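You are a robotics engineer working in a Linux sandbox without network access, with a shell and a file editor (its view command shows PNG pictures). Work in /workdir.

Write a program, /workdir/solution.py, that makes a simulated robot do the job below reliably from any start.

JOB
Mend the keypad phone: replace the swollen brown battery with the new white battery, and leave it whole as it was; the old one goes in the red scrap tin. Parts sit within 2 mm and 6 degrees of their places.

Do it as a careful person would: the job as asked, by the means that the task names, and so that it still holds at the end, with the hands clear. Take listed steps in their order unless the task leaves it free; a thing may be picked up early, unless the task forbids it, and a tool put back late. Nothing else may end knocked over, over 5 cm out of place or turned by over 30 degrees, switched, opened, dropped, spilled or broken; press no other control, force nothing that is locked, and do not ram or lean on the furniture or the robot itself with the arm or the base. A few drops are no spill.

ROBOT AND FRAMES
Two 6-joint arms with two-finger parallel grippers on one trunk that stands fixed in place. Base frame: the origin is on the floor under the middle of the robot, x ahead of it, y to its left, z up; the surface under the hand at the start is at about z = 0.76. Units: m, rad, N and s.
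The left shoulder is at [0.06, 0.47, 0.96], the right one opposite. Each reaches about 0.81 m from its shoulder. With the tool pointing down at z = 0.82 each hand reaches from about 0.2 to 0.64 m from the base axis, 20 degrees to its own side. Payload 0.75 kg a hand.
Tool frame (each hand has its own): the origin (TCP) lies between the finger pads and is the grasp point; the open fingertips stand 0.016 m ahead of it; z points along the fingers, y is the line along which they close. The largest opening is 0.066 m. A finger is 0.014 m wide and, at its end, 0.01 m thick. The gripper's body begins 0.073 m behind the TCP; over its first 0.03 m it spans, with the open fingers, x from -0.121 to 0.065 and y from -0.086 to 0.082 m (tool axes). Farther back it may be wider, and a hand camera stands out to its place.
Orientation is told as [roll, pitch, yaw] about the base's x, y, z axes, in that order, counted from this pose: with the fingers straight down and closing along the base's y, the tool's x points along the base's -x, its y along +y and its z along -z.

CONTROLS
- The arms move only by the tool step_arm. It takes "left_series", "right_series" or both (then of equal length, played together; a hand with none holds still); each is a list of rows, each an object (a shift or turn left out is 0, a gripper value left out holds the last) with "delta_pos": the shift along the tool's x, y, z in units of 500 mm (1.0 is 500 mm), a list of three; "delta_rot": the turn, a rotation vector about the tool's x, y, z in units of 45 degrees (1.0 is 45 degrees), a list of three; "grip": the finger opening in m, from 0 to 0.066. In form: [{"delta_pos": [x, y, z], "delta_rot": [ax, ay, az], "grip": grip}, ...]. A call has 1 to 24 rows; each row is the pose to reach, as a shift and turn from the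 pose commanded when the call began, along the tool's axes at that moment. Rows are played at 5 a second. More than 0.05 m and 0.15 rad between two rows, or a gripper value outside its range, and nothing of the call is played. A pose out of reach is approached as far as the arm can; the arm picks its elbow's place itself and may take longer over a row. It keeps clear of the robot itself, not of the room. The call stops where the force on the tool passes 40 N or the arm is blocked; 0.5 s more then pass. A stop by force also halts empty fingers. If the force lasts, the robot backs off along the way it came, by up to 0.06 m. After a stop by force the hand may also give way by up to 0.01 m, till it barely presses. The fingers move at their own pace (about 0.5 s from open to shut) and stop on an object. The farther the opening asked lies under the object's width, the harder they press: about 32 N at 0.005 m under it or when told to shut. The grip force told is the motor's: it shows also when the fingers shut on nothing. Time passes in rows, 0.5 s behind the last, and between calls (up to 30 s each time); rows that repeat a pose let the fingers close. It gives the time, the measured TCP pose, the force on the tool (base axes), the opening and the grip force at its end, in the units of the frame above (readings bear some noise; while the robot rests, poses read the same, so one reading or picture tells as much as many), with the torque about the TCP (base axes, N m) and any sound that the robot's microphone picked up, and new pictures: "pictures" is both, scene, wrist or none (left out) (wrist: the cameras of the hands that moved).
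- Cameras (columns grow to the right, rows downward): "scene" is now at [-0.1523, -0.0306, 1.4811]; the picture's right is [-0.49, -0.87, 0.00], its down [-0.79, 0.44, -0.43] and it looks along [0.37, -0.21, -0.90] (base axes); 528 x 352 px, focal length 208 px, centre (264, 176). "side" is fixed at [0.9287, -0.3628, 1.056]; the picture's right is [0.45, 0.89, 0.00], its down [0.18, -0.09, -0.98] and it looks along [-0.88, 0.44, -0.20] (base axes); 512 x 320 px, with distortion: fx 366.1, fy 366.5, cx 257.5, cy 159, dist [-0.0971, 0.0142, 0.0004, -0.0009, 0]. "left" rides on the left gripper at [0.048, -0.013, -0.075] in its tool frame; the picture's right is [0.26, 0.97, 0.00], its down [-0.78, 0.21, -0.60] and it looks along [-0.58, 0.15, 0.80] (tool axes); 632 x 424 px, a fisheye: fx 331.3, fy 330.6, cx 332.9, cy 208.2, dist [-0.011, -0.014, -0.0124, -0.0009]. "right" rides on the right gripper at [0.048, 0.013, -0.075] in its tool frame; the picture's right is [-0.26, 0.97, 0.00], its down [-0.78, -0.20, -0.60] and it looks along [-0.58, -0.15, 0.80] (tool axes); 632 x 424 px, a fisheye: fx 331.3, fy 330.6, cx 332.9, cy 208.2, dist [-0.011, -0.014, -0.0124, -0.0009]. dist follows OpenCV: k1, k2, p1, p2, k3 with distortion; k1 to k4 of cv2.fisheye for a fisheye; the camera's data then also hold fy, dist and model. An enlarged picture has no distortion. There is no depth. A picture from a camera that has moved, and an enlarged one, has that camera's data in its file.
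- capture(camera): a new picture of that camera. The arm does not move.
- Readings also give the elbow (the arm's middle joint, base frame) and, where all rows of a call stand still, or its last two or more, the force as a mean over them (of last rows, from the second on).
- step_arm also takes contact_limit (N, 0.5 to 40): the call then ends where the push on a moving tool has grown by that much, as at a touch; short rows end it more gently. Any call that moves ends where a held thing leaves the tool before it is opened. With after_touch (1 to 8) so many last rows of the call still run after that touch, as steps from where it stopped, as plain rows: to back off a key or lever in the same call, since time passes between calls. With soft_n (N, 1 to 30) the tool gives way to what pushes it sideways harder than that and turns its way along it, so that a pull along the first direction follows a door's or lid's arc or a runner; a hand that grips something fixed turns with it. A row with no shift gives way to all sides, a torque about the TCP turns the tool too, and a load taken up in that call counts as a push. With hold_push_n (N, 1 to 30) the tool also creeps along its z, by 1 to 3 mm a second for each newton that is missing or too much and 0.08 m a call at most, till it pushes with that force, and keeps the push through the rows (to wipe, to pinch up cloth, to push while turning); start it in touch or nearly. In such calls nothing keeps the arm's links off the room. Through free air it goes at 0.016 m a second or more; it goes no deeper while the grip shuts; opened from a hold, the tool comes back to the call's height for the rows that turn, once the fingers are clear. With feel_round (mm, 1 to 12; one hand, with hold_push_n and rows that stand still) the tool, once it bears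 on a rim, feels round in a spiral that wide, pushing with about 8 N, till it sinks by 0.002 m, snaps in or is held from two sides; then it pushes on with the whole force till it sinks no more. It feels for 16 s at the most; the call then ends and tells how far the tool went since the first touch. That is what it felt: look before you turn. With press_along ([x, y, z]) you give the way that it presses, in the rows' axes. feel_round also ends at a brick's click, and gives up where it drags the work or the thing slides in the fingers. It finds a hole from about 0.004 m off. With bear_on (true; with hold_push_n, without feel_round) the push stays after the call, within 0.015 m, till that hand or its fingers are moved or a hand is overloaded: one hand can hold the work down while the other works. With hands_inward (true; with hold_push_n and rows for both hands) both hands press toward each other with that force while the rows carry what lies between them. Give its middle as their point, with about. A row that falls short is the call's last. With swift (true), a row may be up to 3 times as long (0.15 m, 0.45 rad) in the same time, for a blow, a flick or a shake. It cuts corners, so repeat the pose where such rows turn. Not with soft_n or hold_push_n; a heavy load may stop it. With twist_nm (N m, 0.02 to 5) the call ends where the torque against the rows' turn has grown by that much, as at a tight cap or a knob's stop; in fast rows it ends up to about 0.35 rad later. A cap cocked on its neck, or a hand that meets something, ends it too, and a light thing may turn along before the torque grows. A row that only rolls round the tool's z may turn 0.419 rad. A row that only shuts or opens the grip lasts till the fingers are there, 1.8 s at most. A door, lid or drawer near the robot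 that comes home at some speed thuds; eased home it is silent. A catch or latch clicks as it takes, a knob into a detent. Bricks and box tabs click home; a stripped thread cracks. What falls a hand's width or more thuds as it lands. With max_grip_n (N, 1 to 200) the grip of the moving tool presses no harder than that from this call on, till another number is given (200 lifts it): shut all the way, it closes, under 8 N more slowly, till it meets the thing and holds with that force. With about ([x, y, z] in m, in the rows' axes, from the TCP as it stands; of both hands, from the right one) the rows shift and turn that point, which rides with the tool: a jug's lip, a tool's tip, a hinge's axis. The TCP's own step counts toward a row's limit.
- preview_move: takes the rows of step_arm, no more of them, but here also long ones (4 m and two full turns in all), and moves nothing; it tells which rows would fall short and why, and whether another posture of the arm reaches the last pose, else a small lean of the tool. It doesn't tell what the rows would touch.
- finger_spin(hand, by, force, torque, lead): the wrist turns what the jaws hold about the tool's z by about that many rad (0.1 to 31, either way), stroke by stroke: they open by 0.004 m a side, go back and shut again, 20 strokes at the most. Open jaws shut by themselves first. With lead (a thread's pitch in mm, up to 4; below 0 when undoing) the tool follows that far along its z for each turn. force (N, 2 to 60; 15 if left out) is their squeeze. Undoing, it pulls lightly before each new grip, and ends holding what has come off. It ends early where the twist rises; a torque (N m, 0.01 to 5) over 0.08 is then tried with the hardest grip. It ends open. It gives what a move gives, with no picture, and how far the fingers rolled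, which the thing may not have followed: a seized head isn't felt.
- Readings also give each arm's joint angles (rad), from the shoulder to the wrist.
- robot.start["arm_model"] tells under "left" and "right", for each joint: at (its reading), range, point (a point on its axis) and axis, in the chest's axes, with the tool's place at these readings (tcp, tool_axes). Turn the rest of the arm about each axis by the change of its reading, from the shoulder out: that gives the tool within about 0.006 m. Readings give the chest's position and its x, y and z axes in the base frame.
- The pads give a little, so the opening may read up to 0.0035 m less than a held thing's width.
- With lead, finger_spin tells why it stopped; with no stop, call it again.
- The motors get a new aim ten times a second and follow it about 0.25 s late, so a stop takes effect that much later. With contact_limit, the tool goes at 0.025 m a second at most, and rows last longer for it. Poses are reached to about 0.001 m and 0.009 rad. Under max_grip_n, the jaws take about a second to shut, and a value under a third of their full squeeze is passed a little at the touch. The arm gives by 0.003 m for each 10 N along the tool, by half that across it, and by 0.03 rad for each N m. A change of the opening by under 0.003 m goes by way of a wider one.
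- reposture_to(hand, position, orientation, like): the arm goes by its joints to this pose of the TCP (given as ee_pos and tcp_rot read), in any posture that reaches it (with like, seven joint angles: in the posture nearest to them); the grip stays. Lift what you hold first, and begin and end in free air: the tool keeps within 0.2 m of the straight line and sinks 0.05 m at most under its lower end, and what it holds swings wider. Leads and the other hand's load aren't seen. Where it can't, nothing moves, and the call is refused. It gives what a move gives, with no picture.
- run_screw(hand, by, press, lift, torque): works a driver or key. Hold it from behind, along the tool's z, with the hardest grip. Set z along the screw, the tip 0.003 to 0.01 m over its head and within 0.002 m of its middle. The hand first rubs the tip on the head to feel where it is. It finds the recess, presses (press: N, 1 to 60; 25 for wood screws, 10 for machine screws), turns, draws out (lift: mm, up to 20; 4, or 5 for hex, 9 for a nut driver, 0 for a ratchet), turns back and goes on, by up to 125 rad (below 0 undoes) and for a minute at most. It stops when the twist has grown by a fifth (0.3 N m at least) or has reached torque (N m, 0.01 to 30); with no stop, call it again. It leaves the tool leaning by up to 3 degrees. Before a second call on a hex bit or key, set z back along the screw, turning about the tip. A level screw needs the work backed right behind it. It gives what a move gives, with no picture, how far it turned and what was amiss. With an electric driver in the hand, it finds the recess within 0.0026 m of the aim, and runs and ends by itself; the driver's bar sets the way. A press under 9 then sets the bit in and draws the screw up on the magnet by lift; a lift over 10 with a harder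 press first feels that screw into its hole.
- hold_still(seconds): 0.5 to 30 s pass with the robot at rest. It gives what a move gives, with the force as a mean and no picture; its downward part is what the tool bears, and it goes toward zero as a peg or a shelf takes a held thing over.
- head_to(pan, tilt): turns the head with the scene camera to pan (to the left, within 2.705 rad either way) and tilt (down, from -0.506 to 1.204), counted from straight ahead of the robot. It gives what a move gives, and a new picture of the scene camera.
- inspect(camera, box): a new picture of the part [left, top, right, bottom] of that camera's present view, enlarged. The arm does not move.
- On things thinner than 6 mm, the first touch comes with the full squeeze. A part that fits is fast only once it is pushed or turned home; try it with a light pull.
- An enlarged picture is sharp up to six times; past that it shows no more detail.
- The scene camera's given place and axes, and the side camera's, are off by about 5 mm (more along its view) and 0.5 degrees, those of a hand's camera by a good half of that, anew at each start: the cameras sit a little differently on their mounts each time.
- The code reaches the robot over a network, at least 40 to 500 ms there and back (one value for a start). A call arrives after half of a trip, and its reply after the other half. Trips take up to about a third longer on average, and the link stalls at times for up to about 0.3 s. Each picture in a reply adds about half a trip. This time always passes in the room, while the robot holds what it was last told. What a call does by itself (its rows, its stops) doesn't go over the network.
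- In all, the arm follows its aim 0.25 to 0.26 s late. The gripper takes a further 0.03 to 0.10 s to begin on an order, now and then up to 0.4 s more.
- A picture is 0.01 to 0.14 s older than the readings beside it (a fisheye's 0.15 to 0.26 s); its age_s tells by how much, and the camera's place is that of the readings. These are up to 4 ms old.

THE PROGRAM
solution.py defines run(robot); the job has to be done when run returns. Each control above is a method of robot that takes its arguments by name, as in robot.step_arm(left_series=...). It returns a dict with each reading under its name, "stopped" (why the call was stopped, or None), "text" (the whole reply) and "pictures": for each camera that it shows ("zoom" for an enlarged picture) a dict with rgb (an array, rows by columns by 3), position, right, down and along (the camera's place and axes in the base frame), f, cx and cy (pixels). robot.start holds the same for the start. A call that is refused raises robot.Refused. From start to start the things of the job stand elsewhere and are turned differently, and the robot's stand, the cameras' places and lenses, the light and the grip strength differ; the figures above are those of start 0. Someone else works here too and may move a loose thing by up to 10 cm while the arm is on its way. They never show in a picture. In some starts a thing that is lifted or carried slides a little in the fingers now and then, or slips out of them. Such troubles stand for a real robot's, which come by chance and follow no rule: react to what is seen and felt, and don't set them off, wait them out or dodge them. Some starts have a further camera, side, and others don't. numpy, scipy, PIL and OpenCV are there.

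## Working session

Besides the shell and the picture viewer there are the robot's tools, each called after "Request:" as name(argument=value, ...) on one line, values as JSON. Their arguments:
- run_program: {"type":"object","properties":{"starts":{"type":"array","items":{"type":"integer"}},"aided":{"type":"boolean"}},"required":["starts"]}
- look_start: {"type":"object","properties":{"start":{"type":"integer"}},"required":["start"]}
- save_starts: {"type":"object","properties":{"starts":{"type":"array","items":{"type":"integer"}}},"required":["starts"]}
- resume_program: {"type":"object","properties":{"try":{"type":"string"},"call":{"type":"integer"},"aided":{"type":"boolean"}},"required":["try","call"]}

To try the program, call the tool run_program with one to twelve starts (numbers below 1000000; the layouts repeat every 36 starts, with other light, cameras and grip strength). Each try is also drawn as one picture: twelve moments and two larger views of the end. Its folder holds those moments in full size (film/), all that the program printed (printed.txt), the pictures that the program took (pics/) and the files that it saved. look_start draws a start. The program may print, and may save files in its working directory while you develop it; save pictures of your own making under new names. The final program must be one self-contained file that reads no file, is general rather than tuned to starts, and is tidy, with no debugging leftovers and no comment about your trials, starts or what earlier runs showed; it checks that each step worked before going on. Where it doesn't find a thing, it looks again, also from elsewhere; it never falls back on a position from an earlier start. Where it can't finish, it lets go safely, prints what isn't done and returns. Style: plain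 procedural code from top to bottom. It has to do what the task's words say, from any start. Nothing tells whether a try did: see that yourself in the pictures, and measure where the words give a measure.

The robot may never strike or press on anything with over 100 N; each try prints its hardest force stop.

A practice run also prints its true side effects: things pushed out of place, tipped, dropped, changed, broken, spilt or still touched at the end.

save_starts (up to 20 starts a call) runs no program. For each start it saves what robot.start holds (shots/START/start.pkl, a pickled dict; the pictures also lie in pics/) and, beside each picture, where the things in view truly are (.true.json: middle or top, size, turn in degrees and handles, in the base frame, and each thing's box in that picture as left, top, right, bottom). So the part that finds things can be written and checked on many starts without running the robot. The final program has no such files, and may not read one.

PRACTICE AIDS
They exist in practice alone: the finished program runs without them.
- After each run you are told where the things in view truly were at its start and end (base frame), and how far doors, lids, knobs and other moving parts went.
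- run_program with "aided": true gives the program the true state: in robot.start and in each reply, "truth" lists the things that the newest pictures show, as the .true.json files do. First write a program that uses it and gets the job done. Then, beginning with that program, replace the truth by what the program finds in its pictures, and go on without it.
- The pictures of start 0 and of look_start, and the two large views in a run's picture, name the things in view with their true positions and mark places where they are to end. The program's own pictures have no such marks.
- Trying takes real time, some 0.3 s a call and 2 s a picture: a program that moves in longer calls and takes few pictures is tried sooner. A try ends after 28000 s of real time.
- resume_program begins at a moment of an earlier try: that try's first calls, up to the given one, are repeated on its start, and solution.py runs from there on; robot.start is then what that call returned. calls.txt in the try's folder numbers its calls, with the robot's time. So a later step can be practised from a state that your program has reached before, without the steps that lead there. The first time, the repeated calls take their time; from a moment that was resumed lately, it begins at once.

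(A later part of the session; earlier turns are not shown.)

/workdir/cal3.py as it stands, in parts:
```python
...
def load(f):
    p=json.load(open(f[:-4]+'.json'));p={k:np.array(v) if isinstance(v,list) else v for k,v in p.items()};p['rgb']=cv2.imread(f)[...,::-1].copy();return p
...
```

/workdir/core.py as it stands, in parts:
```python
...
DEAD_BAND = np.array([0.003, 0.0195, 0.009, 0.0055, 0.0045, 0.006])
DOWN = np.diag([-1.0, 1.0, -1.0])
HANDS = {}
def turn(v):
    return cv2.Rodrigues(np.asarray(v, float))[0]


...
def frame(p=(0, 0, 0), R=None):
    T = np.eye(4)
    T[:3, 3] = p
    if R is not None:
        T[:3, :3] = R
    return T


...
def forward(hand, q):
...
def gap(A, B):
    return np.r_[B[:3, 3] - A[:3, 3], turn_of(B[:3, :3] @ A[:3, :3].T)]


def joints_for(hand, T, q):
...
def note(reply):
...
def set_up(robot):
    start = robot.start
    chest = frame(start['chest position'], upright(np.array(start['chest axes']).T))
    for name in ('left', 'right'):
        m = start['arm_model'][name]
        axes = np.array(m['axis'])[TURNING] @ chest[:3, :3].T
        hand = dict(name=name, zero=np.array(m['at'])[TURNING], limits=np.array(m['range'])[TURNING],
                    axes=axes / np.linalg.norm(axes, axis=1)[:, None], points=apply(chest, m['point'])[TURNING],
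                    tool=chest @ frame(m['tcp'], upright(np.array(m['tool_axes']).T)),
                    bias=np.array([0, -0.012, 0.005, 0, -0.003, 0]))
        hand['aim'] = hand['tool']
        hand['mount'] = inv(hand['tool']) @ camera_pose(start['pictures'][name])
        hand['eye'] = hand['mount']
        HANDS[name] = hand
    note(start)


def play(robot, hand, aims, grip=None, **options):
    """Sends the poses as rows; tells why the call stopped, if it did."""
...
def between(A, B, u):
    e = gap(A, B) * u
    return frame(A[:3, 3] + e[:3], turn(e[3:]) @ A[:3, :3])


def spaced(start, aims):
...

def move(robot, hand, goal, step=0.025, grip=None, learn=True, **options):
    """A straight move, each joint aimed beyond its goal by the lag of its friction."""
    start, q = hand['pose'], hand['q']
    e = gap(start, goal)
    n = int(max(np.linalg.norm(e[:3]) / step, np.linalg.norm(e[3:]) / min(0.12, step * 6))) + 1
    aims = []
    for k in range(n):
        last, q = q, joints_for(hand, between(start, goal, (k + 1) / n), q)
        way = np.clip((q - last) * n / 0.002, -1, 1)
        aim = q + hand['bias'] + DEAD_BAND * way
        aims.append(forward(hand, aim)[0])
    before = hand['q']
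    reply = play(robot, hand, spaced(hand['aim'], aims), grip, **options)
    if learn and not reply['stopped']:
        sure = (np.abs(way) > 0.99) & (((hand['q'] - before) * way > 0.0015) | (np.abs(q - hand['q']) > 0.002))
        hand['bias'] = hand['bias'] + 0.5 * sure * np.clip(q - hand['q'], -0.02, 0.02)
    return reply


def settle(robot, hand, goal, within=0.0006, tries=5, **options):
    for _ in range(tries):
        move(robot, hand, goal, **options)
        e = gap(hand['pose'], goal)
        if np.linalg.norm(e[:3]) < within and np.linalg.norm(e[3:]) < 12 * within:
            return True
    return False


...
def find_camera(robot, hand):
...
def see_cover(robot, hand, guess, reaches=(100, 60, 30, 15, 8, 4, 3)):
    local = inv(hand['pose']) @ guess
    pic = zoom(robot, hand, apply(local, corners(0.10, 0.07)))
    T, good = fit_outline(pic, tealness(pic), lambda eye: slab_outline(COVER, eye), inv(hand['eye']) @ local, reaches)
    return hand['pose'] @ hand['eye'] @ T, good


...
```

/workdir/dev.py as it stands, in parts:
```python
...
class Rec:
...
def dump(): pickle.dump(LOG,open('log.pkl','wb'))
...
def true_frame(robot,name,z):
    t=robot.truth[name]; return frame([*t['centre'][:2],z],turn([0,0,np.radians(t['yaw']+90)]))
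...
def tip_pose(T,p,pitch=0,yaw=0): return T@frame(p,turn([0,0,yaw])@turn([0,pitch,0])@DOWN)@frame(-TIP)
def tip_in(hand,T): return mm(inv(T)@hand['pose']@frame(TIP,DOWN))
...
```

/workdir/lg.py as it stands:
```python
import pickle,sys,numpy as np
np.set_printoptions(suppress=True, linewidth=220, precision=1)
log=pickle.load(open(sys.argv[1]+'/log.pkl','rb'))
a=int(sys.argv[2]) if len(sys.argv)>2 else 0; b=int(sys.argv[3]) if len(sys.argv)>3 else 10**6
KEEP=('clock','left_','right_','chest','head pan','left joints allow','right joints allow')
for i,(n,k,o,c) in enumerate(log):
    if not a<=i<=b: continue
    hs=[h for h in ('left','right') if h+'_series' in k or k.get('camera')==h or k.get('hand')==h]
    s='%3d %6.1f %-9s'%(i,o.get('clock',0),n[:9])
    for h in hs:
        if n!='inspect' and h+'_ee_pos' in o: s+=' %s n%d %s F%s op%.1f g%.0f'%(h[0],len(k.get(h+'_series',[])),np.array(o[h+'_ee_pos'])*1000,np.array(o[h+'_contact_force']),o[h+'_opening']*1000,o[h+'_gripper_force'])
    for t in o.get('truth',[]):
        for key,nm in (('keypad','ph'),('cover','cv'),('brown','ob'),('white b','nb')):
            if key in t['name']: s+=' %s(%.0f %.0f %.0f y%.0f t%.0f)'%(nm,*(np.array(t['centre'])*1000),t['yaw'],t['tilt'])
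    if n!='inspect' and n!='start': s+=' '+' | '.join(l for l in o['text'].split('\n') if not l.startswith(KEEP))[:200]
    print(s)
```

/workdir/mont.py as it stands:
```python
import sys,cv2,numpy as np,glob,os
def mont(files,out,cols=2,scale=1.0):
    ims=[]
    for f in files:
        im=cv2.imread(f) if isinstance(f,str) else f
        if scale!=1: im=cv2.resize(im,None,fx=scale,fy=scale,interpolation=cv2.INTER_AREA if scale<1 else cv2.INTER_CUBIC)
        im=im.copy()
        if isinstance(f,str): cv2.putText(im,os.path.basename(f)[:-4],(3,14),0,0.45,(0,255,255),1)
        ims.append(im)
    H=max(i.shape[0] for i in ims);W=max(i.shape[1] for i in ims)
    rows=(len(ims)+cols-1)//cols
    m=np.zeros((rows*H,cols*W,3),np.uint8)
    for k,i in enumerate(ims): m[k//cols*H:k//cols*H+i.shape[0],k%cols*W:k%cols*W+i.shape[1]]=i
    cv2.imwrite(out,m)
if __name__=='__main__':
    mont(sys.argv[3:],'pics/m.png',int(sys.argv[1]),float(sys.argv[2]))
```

```bash
cd /workdir && python3 lg.py runs/016_start2 14 42; head -24 runs/016_start2/printed.txt;  python3 mont.py 3 0.7 $(ls runs/016_start2/pics/*zoom.png | tail -6)
```

```text
 14   18.7 step_arm  r n1 [378.3 -38.5 797.9] F[-4.  -6.3  1.1] op66.0 g0 ph(403 -37 768 y-81 t0) nb(415 163 763 y50 t0) cv(385 -40 772 y-81 t0) 
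 15    0.0 inspect   ph(403 -37 768 y-81 t0) nb(415 163 763 y50 t0) cv(385 -40 772 y-81 t0)
 16   20.1 step_arm  r n2 [380.4 -39.8 789.2] F[1.2 2.4 2. ] op66.0 g0 ph(403 -37 768 y-81 t0) nb(415 163 763 y50 t0) cv(385 -40 772 y-81 t0) 
 17   20.9 step_arm  r n1 [378.2 -36.5 788.7] F[-4.  -6.9  2.4] op66.0 g0 ph(403 -37 768 y-81 t0) nb(415 163 763 y50 t0) cv(385 -40 772 y-81 t0) 
 18   21.8 step_arm  r n1 [378.7 -39.3 788.5] F[ 0.  -0.1  1.6] op66.0 g0 ph(403 -37 768 y-81 t0) nb(415 163 763 y50 t0) cv(385 -40 772 y-81 t0) 
 19   23.8 step_arm  r n3 [380.3 -40.1 787.9] F[0.5 1.9 3.4] op49.2 g18 ph(404 -39 768 y-81 t0) nb(415 163 763 y50 t0) cv(386 -42 772 y-81 t0) 
 20   25.1 step_arm  r n3 [380.2 -40.1 787.9] F[0.9 0.8 4.9] op49.2 g18 ph(404 -39 768 y-81 t0) nb(415 163 763 y50 t0) cv(386 -42 772 y-81 t0) 
 21   26.4 step_arm  r n3 [380.2 -40.2 787.9] F[1.5 1.9 3.6] op49.3 g32 ph(404 -39 768 y-81 t0) nb(415 163 763 y50 t0) cv(386 -42 772 y-81 t0) 
 22    0.0 inspect   ph(404 -39 768 y-81 t0) nb(415 163 763 y50 t0) cv(386 -42 772 y-81 t0)
 23   29.4 step_arm  l n10 [443.4  -8.3 801.8] F[-8.7  7.1  3. ] op0.1 g25 ph(404 -39 768 y-81 t0) nb(415 163 763 y50 t0) cv(386 -42 772 y-81 t0) 
 24   30.2 step_arm  l n1 [441.9 -10.1 803.9] F[-8.1  6.   1.2] op0.1 g25 ph(404 -39 768 y-81 t0) nb(415 163 763 y50 t0) cv(386 -42 772 y-81 t0) 
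 25   31.5 step_arm  l n3 [442.3  -8.5 788.2] F[-9.7  8.3  3.7] op0.1 g25 ph(404 -39 768 y-81 t0) nb(415 163 763 y50 t0) cv(386 -42 772 y-81 t0) 
 26   32.4 step_arm  l n1 [442.3  -9.4 788.8] F[ 12.  -10.   -3.1] op0.1 g26 ph(404 -39 768 y-81 t0) nb(415 163 763 y50 t0) cv(386 -42 771 y-81 t0) 
 27   33.9 step_arm  l n4 [442.3  -9.3 789.1] F[-3.2  2.2  8.2] op0.1 g25 ph(404 -39 768 y-81 t0) nb(415 163 763 y50 t0) cv(386 -42 771 y-81 t0) 
 28   35.4 step_arm  l n4 [442.3  -9.  789.1] F[ 4.9 -2.6 15.2] op0.1 g25 ph(404 -39 768 y-81 t0) nb(415 163 763 y50 t0) cv(386 -42 771 y-81 t0) 
 29   36.8 step_arm  l n4 [442.3  -9.  789.2] F[ 3.7 -2.3 19.1] op0.1 g25 ph(404 -39 768 y-81 t0) nb(415 163 763 y50 t0) cv(386 -42 771 y-81 t0) 
 30   38.1 step_arm  r n3 [380.3 -40.2 787.8] F[-0.7 -0.9 -0.6] op49.3 g32 ph(404 -39 768 y-81 t0) nb(415 163 763 y50 t0) cv(386 -42 771 y-81 t0) 
 31    0.0 inspect   ph(404 -39 768 y-81 t0) nb(415 163 763 y50 t0) cv(386 -42 771 y-81 t0)
 32   39.6 step_arm  r n3 [380.4 -40.2 787.9] F[ 1.3 -0.3 -3.5] op49.3 g32 ph(404 -39 768 y-81 t0) nb(415 163 763 y50 t0) cv(386 -42 772 y-81 t0) heard: pop
 33    0.0 inspect   ph(404 -39 768 y-81 t0) nb(415 163 763 y50 t0) cv(386 -42 772 y-81 t0)
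 34   42.0 step_arm  r n7 [381.2 -36.6 807.5] F[ 0.6  0.2 -5.2] op49.3 g32 ph(404 -39 768 y-81 t0) nb(415 163 763 y50 t0) cv(386 -41 792 y-81 t0) 
 35   43.6 step_arm  r n8 [373.2 -99.5 850.1] F[-3.2 -6.7  1.1] op0.0 g21 ph(404 -40 768 y-81 t0) nb(415 163 763 y50 t0) cv(382 -89 770 y-80 t13) stopped in row 5 (right hand): the held thing left the tool; the commanded pose is now the measured one
 36   45.3 step_arm  l n5 [449.6 -15.7 856.8] F[-0.5 -0.3 -4.4] op0.1 g25 ph(404 -40 768 y-81 t0) nb(415 163 763 y50 t0) cv(382 -89 770 y-80 t14) 
 37   47.0 step_arm  l n5 [454.5  12.7 916.2] F[ 9.9 -8.6 -1.9] op66.2 g0 ph(404 -40 768 y-81 t0) nb(415 163 763 y50 t0) cv(382 -89 770 y-80 t14) 
 38    0.0 inspect   ph(404 -40 768 y-81 t0) nb(415 163 763 y50 t0) cv(382 -89 770 y-80 t14) ob(384 -43 770 y-81 t0)
 39   49.8 step_arm  l n10 [424.3 -16.7 863.8] F[-0.4 18.1  2.9] op66.2 g0 ph(404 -40 768 y-81 t0) nb(415 163 763 y50 t0) cv(382 -89 770 y-80 t14) ob(384 -43 770 y-81 t0) left hand out of reach, approached as far as the arm can: row 9 (row 9: the arm would meet the other arm; short by 0.003 m and 0.035 rad)
 40   51.1 step_arm  l n3 [424.1 -19.2 854.8] F[-3.4 19.4  0.8] op66.2 g0 ph(404 -40 768 y-81 t0) nb(415 163 763 y50 t0) cv(382 -89 770 y-80 t14) ob(384 -43 770 y-81 t0) left hand out of reach, approached as far as the arm can: row 3 (row 3: the arm would meet the other arm; short by 0.011 m and 0.035 rad)
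 41   52.5 step_arm  l n3 [423.  -16.9 848.3] F[-1.4 18.5 -3.1] op66.2 g0 ph(404 -40 768 y-81 t0) nb(415 163 763 y50 t0) cv(382 -89 770 y-80 t14) ob(384 -43 770 y-81 t0) left hand out of reach, approached as far as the arm can: row 3 (row 3: the arm would meet the other arm; short by 0.004 m and 0.017 rad)
 42    0.0 inspect   ph(404 -40 768 y-81 t0) nb(415 163 763 y50 t0) cv(382 -89 770 y-80 t14) ob(384 -43 770 y-81 t0)
eye right [-0.87  0.19  3.15 -0.56  0.02  1.01] 0.8809523809523809
eye left [ 1.25  2.98  1.02 -0.15  0.05  0.16] 1.0
tip [-20.03  -4.05  39.16   0.67 -27.19  -2.85] 0.9838709677419355 [384.76 -37.07 776.13  -1.34  -1.58  11.46]
False 3 [  1.06 -11.96   2.75   0.68  -4.16   1.8 ]
tip [  0.22  -0.68  18.02  -0.33 -28.67  -0.07] 0.8387096774193549 [382.92 -37.18 775.2   -1.35  -1.45  11.65]
False 3 [  1.06 -11.12   2.95  -0.13  -5.02   1.78]
tip [ -0.05   0.04   6.61  -0.25 -28.56  -0.09] 0.8225806451612904 [383.75 -37.51 775.71  -1.2   -1.64  11.78]
False 3 [  1.06 -10.38   2.29  -2.42  -8.32   4.03]
0.0492 18.3
0.0493 31.9
tip [  0.45  -0.06  -4.17  -0.2  -29.13  -0.09] 0.8225806451612904 [383.67 -38.39 776.31  -1.24  -1.55  11.75]
clear 0.03272062090504742
L 4 [ 56.15   2.76   7.   -22.33  34.65  43.21] [-3.2  2.2  8.2]
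L 8 [ 55.97   2.97   6.69 -22.29  34.66  43.18] [ 4.9 -2.6 15.2]
L 12 [ 55.83   2.71   6.95 -22.33  34.77  43.27] [ 3.7 -2.3 19.1]
F 1 [-0.7 -0.9 -0.6] [ 2.9 -1.5 19.9] [ 0.52 -0.56 -0.14  0.05  0.06 -0.06] [ 56.48   3.58   6.45 -22.28  34.84  43.45]
tip [  0.22   0.14  -3.95  -0.48 -28.95  -0.31] 0.8548387096774194 [384.55 -39.   775.98  -0.98  -1.63  11.97]
      truth teal battery cover [0.386, -0.042, 0.771] -81.0 0 [0.767, 0.776] [0.05, 0.079, 0.008]
      truth black keypad phone [0.404, -0.039, 0.768] -81.0 0 [0.76, 0.776] [0.05, 0.116, 0.016]
   call 32 step_arm heard: pop
F 2 [ 1.3 -0.3 -3.5] [ 3.  -1.4 20.1] [ 0.52 -0.56 -0.14  0.05  0.06 -0.06] [ 56.35   3.32   6.71 -22.33  34.93  43.49]
tip [  0.29   0.11  -3.97  -0.42 -28.94  -0.29] 0.8225806451612904 [384.47 -38.99 775.99  -1.03  -1.65  11.93]
      truth teal battery cover [0.386, -0.042, 0.772] -81.0 0 [0.768, 0.776] [0.05, 0.079, 0.008]
      truth black keypad phone [0.404, -0.039, 0.768] -81.0 0 [0.76, 0.776] [0.05, 0.116, 0.016]
```

View /workdir/pics/m.png

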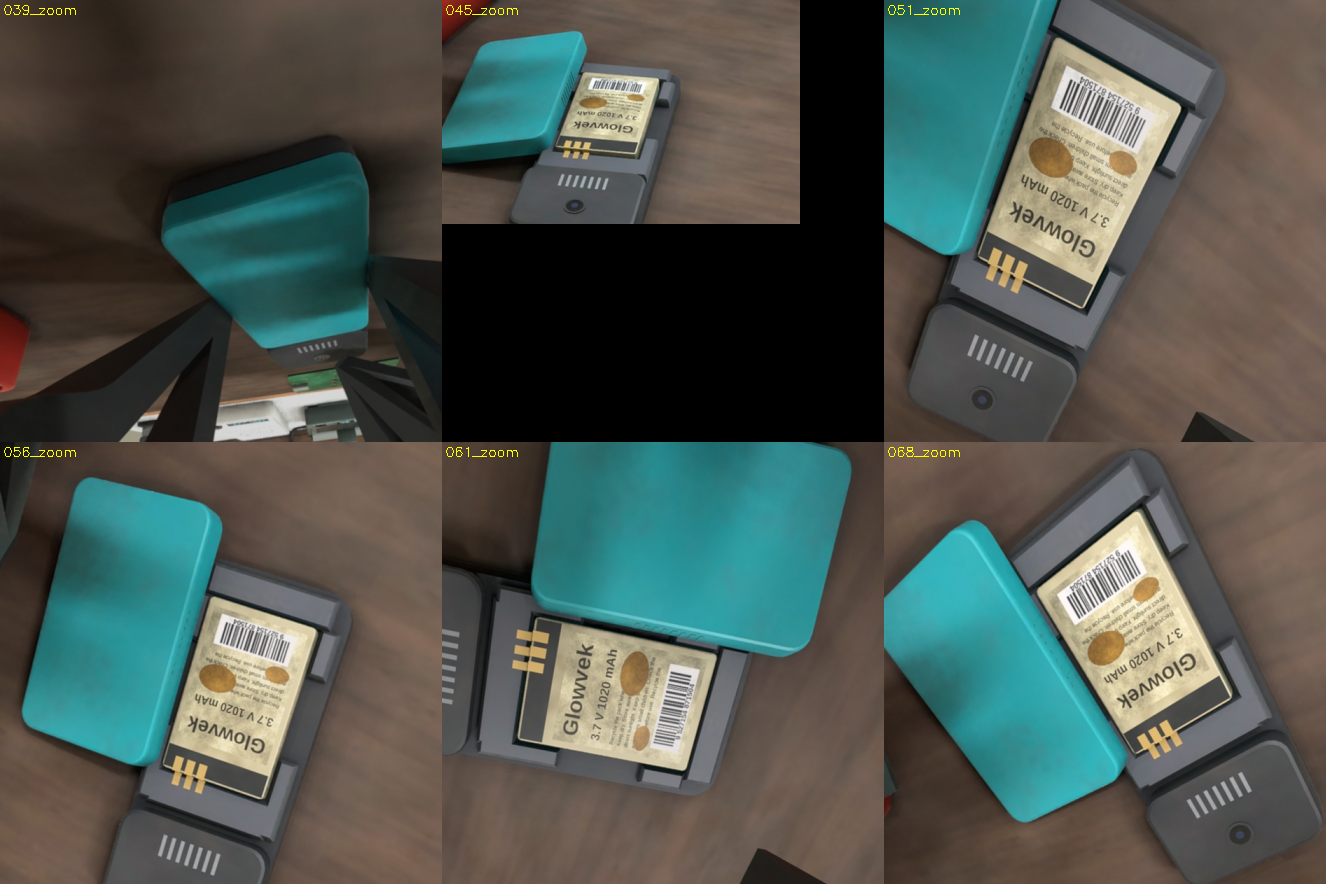

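```bash
cd /workdir && export OMP_NUM_THREADS=1 && cat > e14.py <<'E'
def run(robot):
    robot=Rec(robot); set_up(robot)
    L,R=HANDS['left'],HANDS['right']
    C=true_frame(robot,'teal battery cover',0.776)
    move(robot,L,frame([0.33,0.30,0.95],DOWN))
    h=R
    move(robot,h,tip_pose(C,[-0.03,0,0.06]))
    find_camera(robot,h)
    C,good=see_cover(robot,h,C)
    G=tip_pose(C,[0,0,0.02],0)
    move(robot,h,G)
    def show(tag,r,look=True):
        J=forward(h,h['q'])[1]; tau=-J.T@np.r_[r['right_contact_force'],r['right_ft_torque']]
        qa=joints_for(h,h['aim'],h['q'])
        s=''
        if look: C2,good=see_cover(robot,h,C,(30,15,8,4,3)); s=str(tip_in(h,C2))
        print(tag,'q',np.round((h['q']-q0)*1000).astype(int),'aim-q',np.round((qa-h['q'])*1000).astype(int),'tau',tau,s)
    q0=h['q'].copy()
    A=forward(h,h['q']+h['bias'])[0]
    show('centre',play(robot,h,[A]))
    for k in range(4): show('zero',play(robot,h,[A]),k==3)
    for name,d in (('p0.02',frame([2e-5,0,0])),('p0.2',frame([2e-4,0,0])),('p1',frame([1e-3,0,0])),('p3',frame([0,0,3e-3])),('r0.5',frame(R=turn([0,0,5e-4]))),('r3',frame(R=turn([0,0,3e-3])))):
        for k in range(6): show(name,play(robot,h,[A@d if k%2==0 else A]),k==5)
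    B=forward(h,q0+np.array([.02,-.04,.03,.03,.03,.03]))[0]
    for k in range(10):
        play(robot,h,spaced(h['aim'],[B]))
        show('rep2',play(robot,h,[between(B,A,u) for u in (0.4,0.7,0.9,1)]))
    for k in range(10):
        show('rep1',play(robot,h,spaced(h['aim'],[B,B])+[between(B,A,u) for u in (0.4,0.7,0.9,1)]))
    for k in range(4):
        show('wait',note(robot.hold_still(seconds=3)))
    dump()
E
cat core.py dev.py e14.py > solution.py
```

```text
(no output)
```

Request:
run_program(starts=[2], aided=true)

```text
start 2: the program ran to its end; ended at 110 s after 112 calls; force stops 0; side effects: none; picture: runs/017_start2/film.png
truly, at the start (base frame, m): black keypad phone middle [0.403, -0.037, 0.768], turned -81.0 degrees; new white battery middle [0.415, 0.163, 0.763], turned 50.0 degrees; teal battery cover middle [0.385, -0.04, 0.772], turned -81.0 degrees; tin top [0.338, -0.184, 0.764], turned -101.0 degrees; red scrap tin middle [0.338, -0.184, 0.774], turned -101.0 degrees; battery rest middle [0.31, 0.079, 0.766], turned -105.0 degrees; charging board middle [0.55, -0.01, 0.763], turned -86.0 degrees; power bank button middle [0.614, -0.145, 0.779], slid to -0.0 (shut 0.0, open 0.002); soldering iron power button middle [0.625, -0.215, 0.796], slid to -0.0 (shut 0.0, open 0.002); red opened phone middle [0.535, 0.32, 0.764], turned -90.0 degrees; cordless soldering iron middle [0.693, -0.215, 0.786], turned 0.0 degrees; hot plate dial middle [0.685, 0.172, 0.788], turned to -50.0 degrees (shut -50.0, open 50.0); soldering iron rest middle [0.674, -0.215, 0.774], turned 0.0 degrees
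truly, at the end (base frame, m): black keypad phone middle [0.403, -0.037, 0.768], turned -81.0 degrees; new white battery middle [0.415, 0.163, 0.763], turned 50.0 degrees; teal battery cover middle [0.385, -0.04, 0.772], turned -81.0 degrees; tin top [0.338, -0.184, 0.764], turned -101.0 degrees; battery rest middle [0.31, 0.079, 0.766], turned -105.0 degrees; red scrap tin middle [0.338, -0.184, 0.774], turned -101.0 degrees; charging board middle [0.55, -0.01, 0.763], turned -86.0 degrees; power bank button middle [0.614, -0.145, 0.779], slid to -0.0 (shut 0.0, open 0.002); red opened phone middle [0.535, 0.32, 0.764], turned -90.0 degrees; charger power button middle [0.677, -0.032, 0.785], slid to -0.0 (shut 0.0, open 0.002); soldering iron power button middle [0.625, -0.215, 0.796], slid to -0.0 (shut 0.0, open 0.002); wireless power bank middle [0.695, -0.12, 0.769], turned -90.0 degrees; cordless soldering iron middle [0.693, -0.215, 0.786], turned 0.0 degrees; soldering iron rest middle [0.674, -0.215, 0.774], turned 0.0 degrees; battery charger middle [0.725, 0.0, 0.774], turned -90.0 degrees; charger lid middle [0.737, 0.001, 0.793], turned to -0.0 degrees (shut 0.0, open 105.0)
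truly, parts that move: power bank button slides from 0 (shut) to 2 (open) mm: -0 at the start, -0 to -0 on the way, -0 at the end; soldering iron power button slides from 0 (shut) to 2 (open) mm: -0 at the start, -0 to -0 on the way, -0 at the end; hot plate dial turns from -50 (shut) to 50 (open) degrees: -50 at the start, -50 to -50 on the way, -50 at the end; hot plate power button slides from 0 (shut) to 2 (open) mm: -0 at the start, -0 to -0 on the way, -0 at the end; charger lid turns from 0 (shut) to 105 (open) degrees: -0 at the start, -0 to -0 on the way, -0 at the end; charger power button slides from 0 (shut) to 2 (open) mm: -0 at the start, -0 to -0 on the way, -0 at the end
1 -3 -2] tau [ 0.08 -1.37 -2.82 -0.09 -1.94 -0.05] [-3.04 -1.19 22.57 -0.22  0.47 -0.12]
rep2 q [  2 -11  -2   5   9   0] aim-q [ -3  -2   9  -3 -12   0] tau [-0.04  0.45 -0.18 -0.09 -0.45 -0.03] [-0.48  0.61 27.    0.05  0.09 -0.07]
rep2 q [  3 -11  10   5   5   4] aim-q [-4 -2 -3 -3 -8 -4] tau [-0.   -1.06 -2.73 -0.11 -1.98 -0.04] [-3.15 -0.51 24.07 -0.17  0.59 -0.18]
rep2 q [  2 -11   8   2   7   2] aim-q [ -3  -2  -1   0 -10  -2] tau [ 0.16 -1.29 -2.92 -0.01 -2.07 -0.02] [-2.02 -1.28 24.69 -0.26  0.43 -0.13]
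rep1 q [  2 -11   0   5  14   2] aim-q [ -3  -2   7  -3 -17  -2] tau [-0.75 -1.52 -3.1  -0.36 -2.08 -0.01] [-1.72  0.34 27.   -0.1   0.36 -0.17]
rep1 q [  2 -11   3   5   9   2] aim-q [ -3  -2   4  -3 -12  -2] tau [ 0.2  -1.54 -3.27 -0.06 -2.23 -0.03] [-2.31  0.05 25.66 -0.13  0.44 -0.22]
rep1 q [  2 -11   3   7   9   4] aim-q [ -3  -2   4  -5 -12  -4] tau [ 0.09 -1.26 -3.22 -0.08 -2.26 -0.02] [-1.88  0.22 25.9  -0.07  0.34 -0.32]
rep1 q [  2 -11   7   7  11   2] aim-q [ -3  -2   0  -5 -14  -2] tau [ 0.01 -0.57 -2.56 -0.09 -2.06 -0.01] [-2.66 -0.63 25.16 -0.15  0.62 -0.25]
rep1 q [  3 -11   8   3   5   4] aim-q [-4 -2 -1 -1 -8 -4] tau [-0.3  -1.25 -2.73 -0.2  -1.93 -0.01] [-2.9  -0.33 24.48 -0.19  0.44 -0.19]
rep1 q [  3 -11   1   3  11   6] aim-q [ -4  -2   6  -1 -14  -6] tau [-0.14 -1.28 -3.04 -0.17 -2.08 -0.04] [-1.55  0.59 26.58 -0.05  0.32 -0.28]
rep1 q [  3 -11   1   2  12   7] aim-q [ -4  -2   6   0 -15  -7] tau [ 0.22 -1.24 -3.2  -0.05 -2.29 -0.01] [-1.9   0.13 26.38 -0.22  0.3  -0.3 ]
rep1 q [  3 -11   7   3   5   6] aim-q [-4 -2  0 -1 -8 -6] tau [-0.41 -0.22 -1.44 -0.23 -1.27 -0.05] [-2.34 -0.02 24.61 -0.13  0.33 -0.27]
rep1 q [  3 -11   5   5  11   4] aim-q [ -4  -2   2  -3 -14  -4] tau [ 0.2  -1.42 -2.91 -0.03 -1.98 -0.05] [-2.99 -0.33 25.23 -0.27  0.58 -0.21]
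rep1 q [  2 -11   8   2   2   4] aim-q [-3 -2 -1  0 -5 -4] tau [-0.63 -0.38 -1.26 -0.27 -1.03 -0.02] [-1.71 -0.54 24.3  -0.13  0.23 -0.2 ]
wait q [  2 -11   7   2   2   4] aim-q [-3 -2  0  0 -5 -4] tau [-0.45  0.3  -0.55 -0.26 -0.71 -0.05] [-1.12 -0.37 24.48 -0.07  0.16 -0.23]
wait q [  2 -11   7   2   0   4] aim-q [-3 -2  0  0 -3 -4] tau [-0.01  0.11 -0.4  -0.07 -0.47 -0.04] [-0.71 -0.28 24.49 -0.03  0.09 -0.22]
wait q [  2 -11   7   2   0   4] aim-q [-3 -2  0  0 -3 -4] tau [-0.75 -0.52 -0.85 -0.33 -0.54 -0.04] [-0.5  -0.24 24.44 -0.02 -0.01 -0.23]
wait q [ 2 -9  5  2  0  4] aim-q [-3 -4  2  0 -3 -4] tau [ 0.19  0.19 -0.21  0.01 -0.31 -0.05] [-0.29 -0.28 24.38  0.06 -0.01 -0.2 ]
```

```bash
cd /workdir && cat runs/017_start2/printed.txt
```

```text
eye right [-0.89  0.19  3.14 -0.62  0.03  1.13] 0.9523809523809523
centre q [ 0  1 -4  0  2  0] aim-q [ -1 -14  12   2  -6   0] tau [ 0.33 -0.09  0.22  0.13  0.33 -0.01] [ 0.75 -0.4  21.12 -0.2   0.14 -0.1 ]
zero q [ 0  1 -4  0  2  0] aim-q [ -1 -14  12   2  -6   0] tau [ 0.06 -0.28  0.2   0.05  0.38 -0.02] 
zero q [ 0  1 -4  0  2  0] aim-q [ -1 -14  12   2  -6   0] tau [-0.2   0.2   0.42 -0.03  0.36 -0.04] 
zero q [ 0  1 -4  0  2  0] aim-q [ -1 -14  12   2  -6   0] tau [-0.43 -0.01  0.35 -0.09  0.38  0.02] 
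zero q [ 0  1 -4  0  2  0] aim-q [ -1 -14  12   2  -6   0] tau [-0.5  -0.29  0.12 -0.15  0.3  -0.01] [ 0.62 -0.49 21.2  -0.24  0.17 -0.1 ]
p0.02 q [ 0  1 -4  0  4  0] aim-q [ -1 -14  11   2  -8   0] tau [-0.24  0.07  0.49 -0.05  0.44 -0.02] 
p0.02 q [ 0  0 -4  0  4  0] aim-q [ -1 -13  12   2  -8   0] tau [-0.06 -0.51  0.01  0.    0.3  -0.02] 
p0.02 q [ 0  0 -4  0  4  0] aim-q [ -1 -13  12   2  -8   0] tau [-0.5  -0.2   0.23 -0.15  0.35 -0.03] 
p0.02 q [ 0  0 -4  0  4  0] aim-q [ -1 -13  12   2  -8   0] tau [-0.07 -0.21  0.15  0.02  0.28  0.02] 
p0.02 q [ 0  0 -4  0  4  0] aim-q [ -1 -13  12   2  -8   0] tau [-0.32  0.42  0.3  -0.02  0.11  0.03] 
p0.02 q [ 0  0 -4  0  4  0] aim-q [ -1 -13  12   2  -8   0] tau [ 0.5  -0.02 -0.12  0.23 -0.01  0.01] [ 0.48 -0.56 21.39 -0.28  0.16 -0.08]
p0.2 q [ 0  0 -4  0  4  0] aim-q [  0 -14  13   2  -8   0] tau [ 0.11 -1.06 -1.31  0.02 -0.55  0.  ] 
p0.2 q [ 0  0 -4  2  4  0] aim-q [ -1 -13  12   0  -8   0] tau [ 0.05 -0.35 -0.68  0.   -0.32 -0.02] 
p0.2 q [ 0  0 -4  2  4  0] aim-q [  0 -14  13   0  -8   0] tau [-0.29 -0.49 -0.04 -0.07  0.25 -0.01] 
p0.2 q [ 0  0 -4  2  4  0] aim-q [ -1 -13  12   0  -8   0] tau [0.3  0.35 0.62 0.15 0.44 0.02] 
p0.2 q [ 0  0 -4  2  4  0] aim-q [  0 -14  13   0  -8   0] tau [-0.36 -0.44 -0.1  -0.1   0.17 -0.  ] 
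p0.2 q [ 0  0 -4  2  5  0] aim-q [ -1 -13  12   0  -9   0] tau [0.27 0.05 0.09 0.14 0.11 0.01] [ 0.6  -0.51 21.79 -0.22  0.17 -0.11]
p1 q [ 0  0 -4  2  5  0] aim-q [  1 -16  17   0 -11   1] tau [-0.12  0.97  2.29  0.05  1.45 -0.02] 
p1 q [ 0  0 -4  2  5  0] aim-q [ -1 -13  12   0  -9   0] tau [-0.18 -0.7  -0.87 -0.06 -0.35 -0.01] 
p1 q [ 0  0 -2  2  4  0] aim-q [  1 -16  15   0 -10   1] tau [0.35 1.38 2.72 0.19 1.64 0.01] 
p1 q [ 0  0 -2  2  4  0] aim-q [ -1 -13  10   0  -8   0] tau [ 0.54 -0.3  -0.17  0.25  0.02  0.07] 
p1 q [ 0  0 -2  2  4  0] aim-q [  1 -16  15   0 -10   1] tau [-0.01  0.16  0.02 -0.04 -0.02 -0.02] 
p1 q [ 0  0 -2  2  4  0] aim-q [ -1 -13  10   0  -8   0] tau [-0.11 -0.39 -0.17 -0.03  0.05 -0.  ] [ 0.08 -0.89 21.32 -0.29  0.26 -0.11]
p3 q [ 0  0 -2  2  4  0] aim-q [ -1  -8  11   0 -14   0] tau [-0.17 -0.68 -1.52 -0.07 -1.09 -0.02] 
p3 q [ 0  0 -2  2  4  0] aim-q [ -1 -13  10   0  -8   0] tau [-0.03 -0.01  0.63  0.02  0.56 -0.  ] 
p3 q [ 0  0 -2  2  0  0] aim-q [ -1  -8  11   0 -10   0] tau [-0.02  0.89  1.32  0.07  0.62  0.02] 
p3 q [ 0  0 -2  2  2  0] aim-q [ -1 -13  10   0  -6   0] tau [ 0.16 -0.67 -0.6   0.07 -0.1  -0.01] 
p3 q [ 0  0 -2  2  2  0] aim-q [ -1  -8  11   0 -12   0] tau [-0.15  0.55  0.62 -0.05  0.17 -0.01] 
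p3 q [ 0  0 -2  2  2  0] aim-q [ -1 -13  10   0  -6   0] tau [-0.35 -0.21 -0.1  -0.15  0.1  -0.03] [ 0.47 -0.62 21.31 -0.21  0.17 -0.12]
r0.5 q [ 0  0 -2  2  2  0] aim-q [ -1 -13  10   0  -6   0] tau [-0.39 -0.07  0.07 -0.13  0.16  0.02] 
r0.5 q [ 0  0 -2  2  2  0] aim-q [ -1 -13  10   0  -6   0] tau [-0.65  0.13  0.23 -0.22  0.22 -0.01] 
r0.5 q [ 0  0 -2  2  2  0] aim-q [ -1 -13  10   0  -6   0] tau [-0.2  -0.23 -0.   -0.04  0.17  0.03] 
r0.5 q [ 0  0 -2  2  2  0] aim-q [ -1 -13  10   0  -6   0] tau [ 0.33 -0.3   0.03  0.13  0.22 -0.02] 
r0.5 q [ 0  0 -2  2  2  0] aim-q [ -1 -13  10   0  -6   0] tau [ 0.18 -0.04  0.11  0.08  0.19 -0.02] 
r0.5 q [ 0  0 -2  2  2  0] aim-q [ -1 -13  10   0  -6   0] tau [ 0.27 -0.01  0.28  0.13  0.31 -0.  ] [ 0.46 -0.75 21.55 -0.21  0.18 -0.13]
r3 q [ 0  0 -2  2  2  0] aim-q [ -1 -13  10   0  -6   3] tau [ 0.29 -0.11  0.02  0.14  0.11 -0.01] 
r3 q [ 0  0 -2  2  4  0] aim-q [ -1 -13  10   0  -8   0] tau [-0.25  0.13  0.15 -0.05  0.14 -0.01] 
r3 q [ 0  0 -2  2  4  0] aim-q [ -1 -13  10   0  -8   3] tau [-0.12 -0.14  0.12 -0.07  0.22 -0.02] 
r3 q [ 0  0 -2  2  4  0] aim-q [ -1 -13  10   0  -8   0] tau [-0.46 -0.28 -0.07 -0.15  0.11 -0.  ] 
r3 q [ 0  0 -2  2  4  0] aim-q [ -1 -13  10   0  -8   3] tau [ 0.08 -0.12  0.13  0.06  0.23 -0.  ] 
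r3 q [ 0  0 -2  2  4  0] aim-q [ -1 -13  10   0  -8   0] tau [-0.22  0.26  0.32 -0.09  0.19 -0.  ] [ 0.5  -0.84 21.69 -0.25  0.2  -0.13]
rep2 q [ 2 -9  3  3 11  2] aim-q [ -3  -4   4  -1 -14  -2] tau [-0.22 -1.3  -3.01 -0.17 -2.16 -0.02] [-1.84 -0.83 24.67 -0.29  0.52 -0.14]
rep2 q [ 2 -9  8  3  5  6] aim-q [-3 -4 -1 -1 -8 -6] tau [ 0.1  -1.77 -2.91 -0.05 -1.83 -0.  ] [-2.39 -1.04 23.41 -0.33  0.48 -0.26]
rep2 q [ 2 -9 10  5  7  4] aim-q [ -3  -4  -3  -3 -10  -4] tau [-0.31 -1.52 -2.87 -0.19 -1.92 -0.  ] [-3.44 -1.24 23.2  -0.37  0.66 -0.26]
rep2 q [  0 -11   7   9   7   0] aim-q [ -1  -2   0  -7 -10   0] tau [-0.33 -1.59 -2.92 -0.24 -1.86 -0.05] [-2.23 -1.29 24.04 -0.09  0.69 -0.33]
rep2 q [  2 -11   7   5   4   2] aim-q [-3 -2  0 -3 -7 -2] tau [-0.64 -1.39 -2.68 -0.31 -1.78 -0.03] [-2.36 -0.11 24.21 -0.14  0.43 -0.18]
rep2 q [  2 -11   3   5  11   2] aim-q [ -3  -2   4  -3 -14  -2] tau [ 0.22 -1.01 -2.82 -0.05 -2.05 -0.05] [-2.29 -0.58 25.2  -0.23  0.49 -0.18]
rep2 q [  2 -11  13   3   0   2] aim-q [-3 -2 -6 -1 -3 -2] tau [ 0.08 -1.37 -2.82 -0.09 -1.94 -0.05] [-3.04 -1.19 22.57 -0.22  0.47 -0.12]
rep2 q [  2 -11  -2   5   9   0] aim-q [ -3  -2   9  -3 -12   0] tau [-0.04  0.45 -0.18 -0.09 -0.45 -0.03] [-0.48  0.61 27.    0.05  0.09 -0.07]
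rep2 q [  3 -11  10   5   5   4] aim-q [-4 -2 -3 -3 -8 -4] tau [-0.   -1.06 -2.73 -0.11 -1.98 -0.04] [-3.15 -0.51 24.07 -0.17  0.59 -0.18]
rep2 q [  2 -11   8   2   7   2] aim-q [ -3  -2  -1   0 -10  -2] tau [ 0.16 -1.29 -2.92 -0.01 -2.07 -0.02] [-2.02 -1.28 24.69 -0.26  0.43 -0.13]
rep1 q [  2 -11   0   5  14   2] aim-q [ -3  -2   7  -3 -17  -2] tau [-0.75 -1.52 -3.1  -0.36 -2.08 -0.01] [-1.72  0.34 27.   -0.1   0.36 -0.17]
rep1 q [  2 -11   3   5   9   2] aim-q [ -3  -2   4  -3 -12  -2] tau [ 0.2  -1.54 -3.27 -0.06 -2.23 -0.03] [-2.31  0.05 25.66 -0.13  0.44 -0.22]
rep1 q [  2 -11   3   7   9   4] aim-q [ -3  -2   4  -5 -12  -4] tau [ 0.09 -1.26 -3.22 -0.08 -2.26 -0.02] [-1.88  0.22 25.9  -0.07  0.34 -0.32]
rep1 q [  2 -11   7   7  11   2] aim-q [ -3  -2   0  -5 -14  -2] tau [ 0.01 -0.57 -2.56 -0.09 -2.06 -0.01] [-2.66 -0.63 25.16 -0.15  0.62 -0.25]
rep1 q [  3 -11   8   3   5   4] aim-q [-4 -2 -1 -1 -8 -4] tau [-0.3  -1.25 -2.73 -0.2  -1.93 -0.01] [-2.9  -0.33 24.48 -0.19  0.44 -0.19]
rep1 q [  3 -11   1   3  11   6] aim-q [ -4  -2   6  -1 -14  -6] tau [-0.14 -1.28 -3.04 -0.17 -2.08 -0.04] [-1.55  0.59 26.58 -0.05  0.32 -0.28]
rep1 q [  3 -11   1   2  12   7] aim-q [ -4  -2   6   0 -15  -7] tau [ 0.22 -1.24 -3.2  -0.05 -2.29 -0.01] [-1.9   0.13 26.38 -0.22  0.3  -0.3 ]
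rep1 q [  3 -11   7   3   5   6] aim-q [-4 -2  0 -1 -8 -6] tau [-0.41 -0.22 -1.44 -0.23 -1.27 -0.05] [-2.34 -0.02 24.61 -0.13  0.33 -0.27]
rep1 q [  3 -11   5   5  11   4] aim-q [ -4  -2   2  -3 -14  -4] tau [ 0.2  -1.42 -2.91 -0.03 -1.98 -0.05] [-2.99 -0.33 25.23 -0.27  0.58 -0.21]
rep1 q [  2 -11   8   2   2   4] aim-q [-3 -2 -1  0 -5 -4] tau [-0.63 -0.38 -1.26 -0.27 -1.03 -0.02] [-1.71 -0.54 24.3  -0.13  0.23 -0.2 ]
wait q [  2 -11   7   2   2   4] aim-q [-3 -2  0  0 -5 -4] tau [-0.45  0.3  -0.55 -0.26 -0.71 -0.05] [-1.12 -0.37 24.48 -0.07  0.16 -0.23]
wait q [  2 -11   7   2   0   4] aim-q [-3 -2  0  0 -3 -4] tau [-0.01  0.11 -0.4  -0.07 -0.47 -0.04] [-0.71 -0.28 24.49 -0.03  0.09 -0.22]
wait q [  2 -11   7   2   0   4] aim-q [-3 -2  0  0 -3 -4] tau [-0.75 -0.52 -0.85 -0.33 -0.54 -0.04] [-0.5  -0.24 24.44 -0.02 -0.01 -0.23]
wait q [ 2 -9  5  2  0  4] aim-q [-3 -4  2  0 -3 -4] tau [ 0.19  0.19 -0.21  0.01 -0.31 -0.05] [-0.29 -0.28 24.38  0.06 -0.01 -0.2 ]
```

```bash
cd /workdir && export OMP_NUM_THREADS=1 && python3 - <<'E'
import re
s=open('core.py').read()
a=s.index('def move(robot'); b=s.index('def settle(')
s=s[:a]+'''def move(robot, hand, goal, step=0.025, grip=None, learn=True, **options):
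    """A straight move, each joint aimed beyond its goal by the lag of its friction, then eased."""
    start, q = hand['pose'], hand['q']
    e = gap(start, goal)
    n = int(max(np.linalg.norm(e[:3]) / step, np.linalg.norm(e[3:]) / min(0.12, step * 6))) + 1
    aims = []
    for k in range(n):
        last, q = q, joints_for(hand, between(start, goal, (k + 1) / n), q)
        way = np.sign(q - last) * (np.abs(q - last) * n > LEAST_TURN)
        aims.append(forward(hand, q + hand['bias'] + hand['band'] * way)[0])
    before = hand['q']
    reply = play(robot, hand, spaced(hand['aim'], aims + [aims[-1]] * 2 + [forward(hand, q + hand['bias'])[0]]), grip, **options)
    hand['last'] = (before, q, way)
    return reply


'''+s[b:]
s=s.replace("DOWN = np.diag","LEAST_TURN = np.array([0.0006, 0.001, 0.0012, 0.002, 0.002, 0.004])\nDOWN = np.diag")
s=s.replace("bias=np.array([0, -0.012, 0.005, 0, -0.003, 0]))","bias=np.array([0, -0.012, 0.005, 0, -0.003, 0]), band=DEAD_BAND)")
open('core.py','w').write(s)
E
cat > e15.py <<'E'
def run(robot):
    robot=Rec(robot); set_up(robot)
    rng=np.random.default_rng(1); rows=[]
    for name,other,s in (('right','left',-1),('left','right',1)):
        h=HANDS[name]
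        move(robot,HANDS[other],frame([0.30,-s*0.33,0.98],DOWN))
        for p,yaw,pitch in (([0.40,-s*0.0,0.84],0,0),([0.36,s*0.18,0.84],s*1.2,0),([0.40,-s*0.06,0.84],0.1,-0.5)):
            G=frame(p,turn([0,0,yaw])@turn([0,pitch,0])@DOWN)
            move(robot,h,G); q0=h['q'].copy()
            for k in range(16):
                d=rng.uniform(-1,1,6)*np.array([.012,.012,.02,.025,.025,.03])
                move(robot,h,forward(h,q0+d)[0],step=0.01)
                before,q,way=h['last']; rows.append((name,p,before,q,way,h['q']))
    pickle.dump(rows,open('rows.pkl','wb'))
E
cat core.py dev.py e15.py > solution.py
cat > an6.py <<'E'
import pickle,sys,numpy as np
np.set_printoptions(suppress=True, linewidth=200, precision=1)
B0=np.array([0,-12,5,0,-3,0]); D0=np.array([3,19.5,9,5.5,4.5,6])
for run in sys.argv[1:]:
    rows=pickle.load(open(run+'/rows.pkl','rb'))
    for g in range(0,len(rows),16):
        R=rows[g:g+16]; b,q,w,a=[np.array([r[i] for r in R]) for i in (2,3,4,5)]
        out=[]
        for j in range(6):
            m=np.abs(q-b)[:,j]>0.005
            e=(q-a)[m,j]*1000; A=np.c_[np.ones(m.sum()),w[m,j]]; c=np.linalg.lstsq(A,e,rcond=None)[0]
            out.append('%5.1f %4.1f (%.1f)'%(B0[j]+c[0],D0[j]+c[1],np.std(e-A@c)))
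        print(run[-7:],R[0][0][0],'q1 %.2f q2 %.2f'%tuple(q[0,1:3]),' | '.join(out))
E
```

```text
(no output)
```

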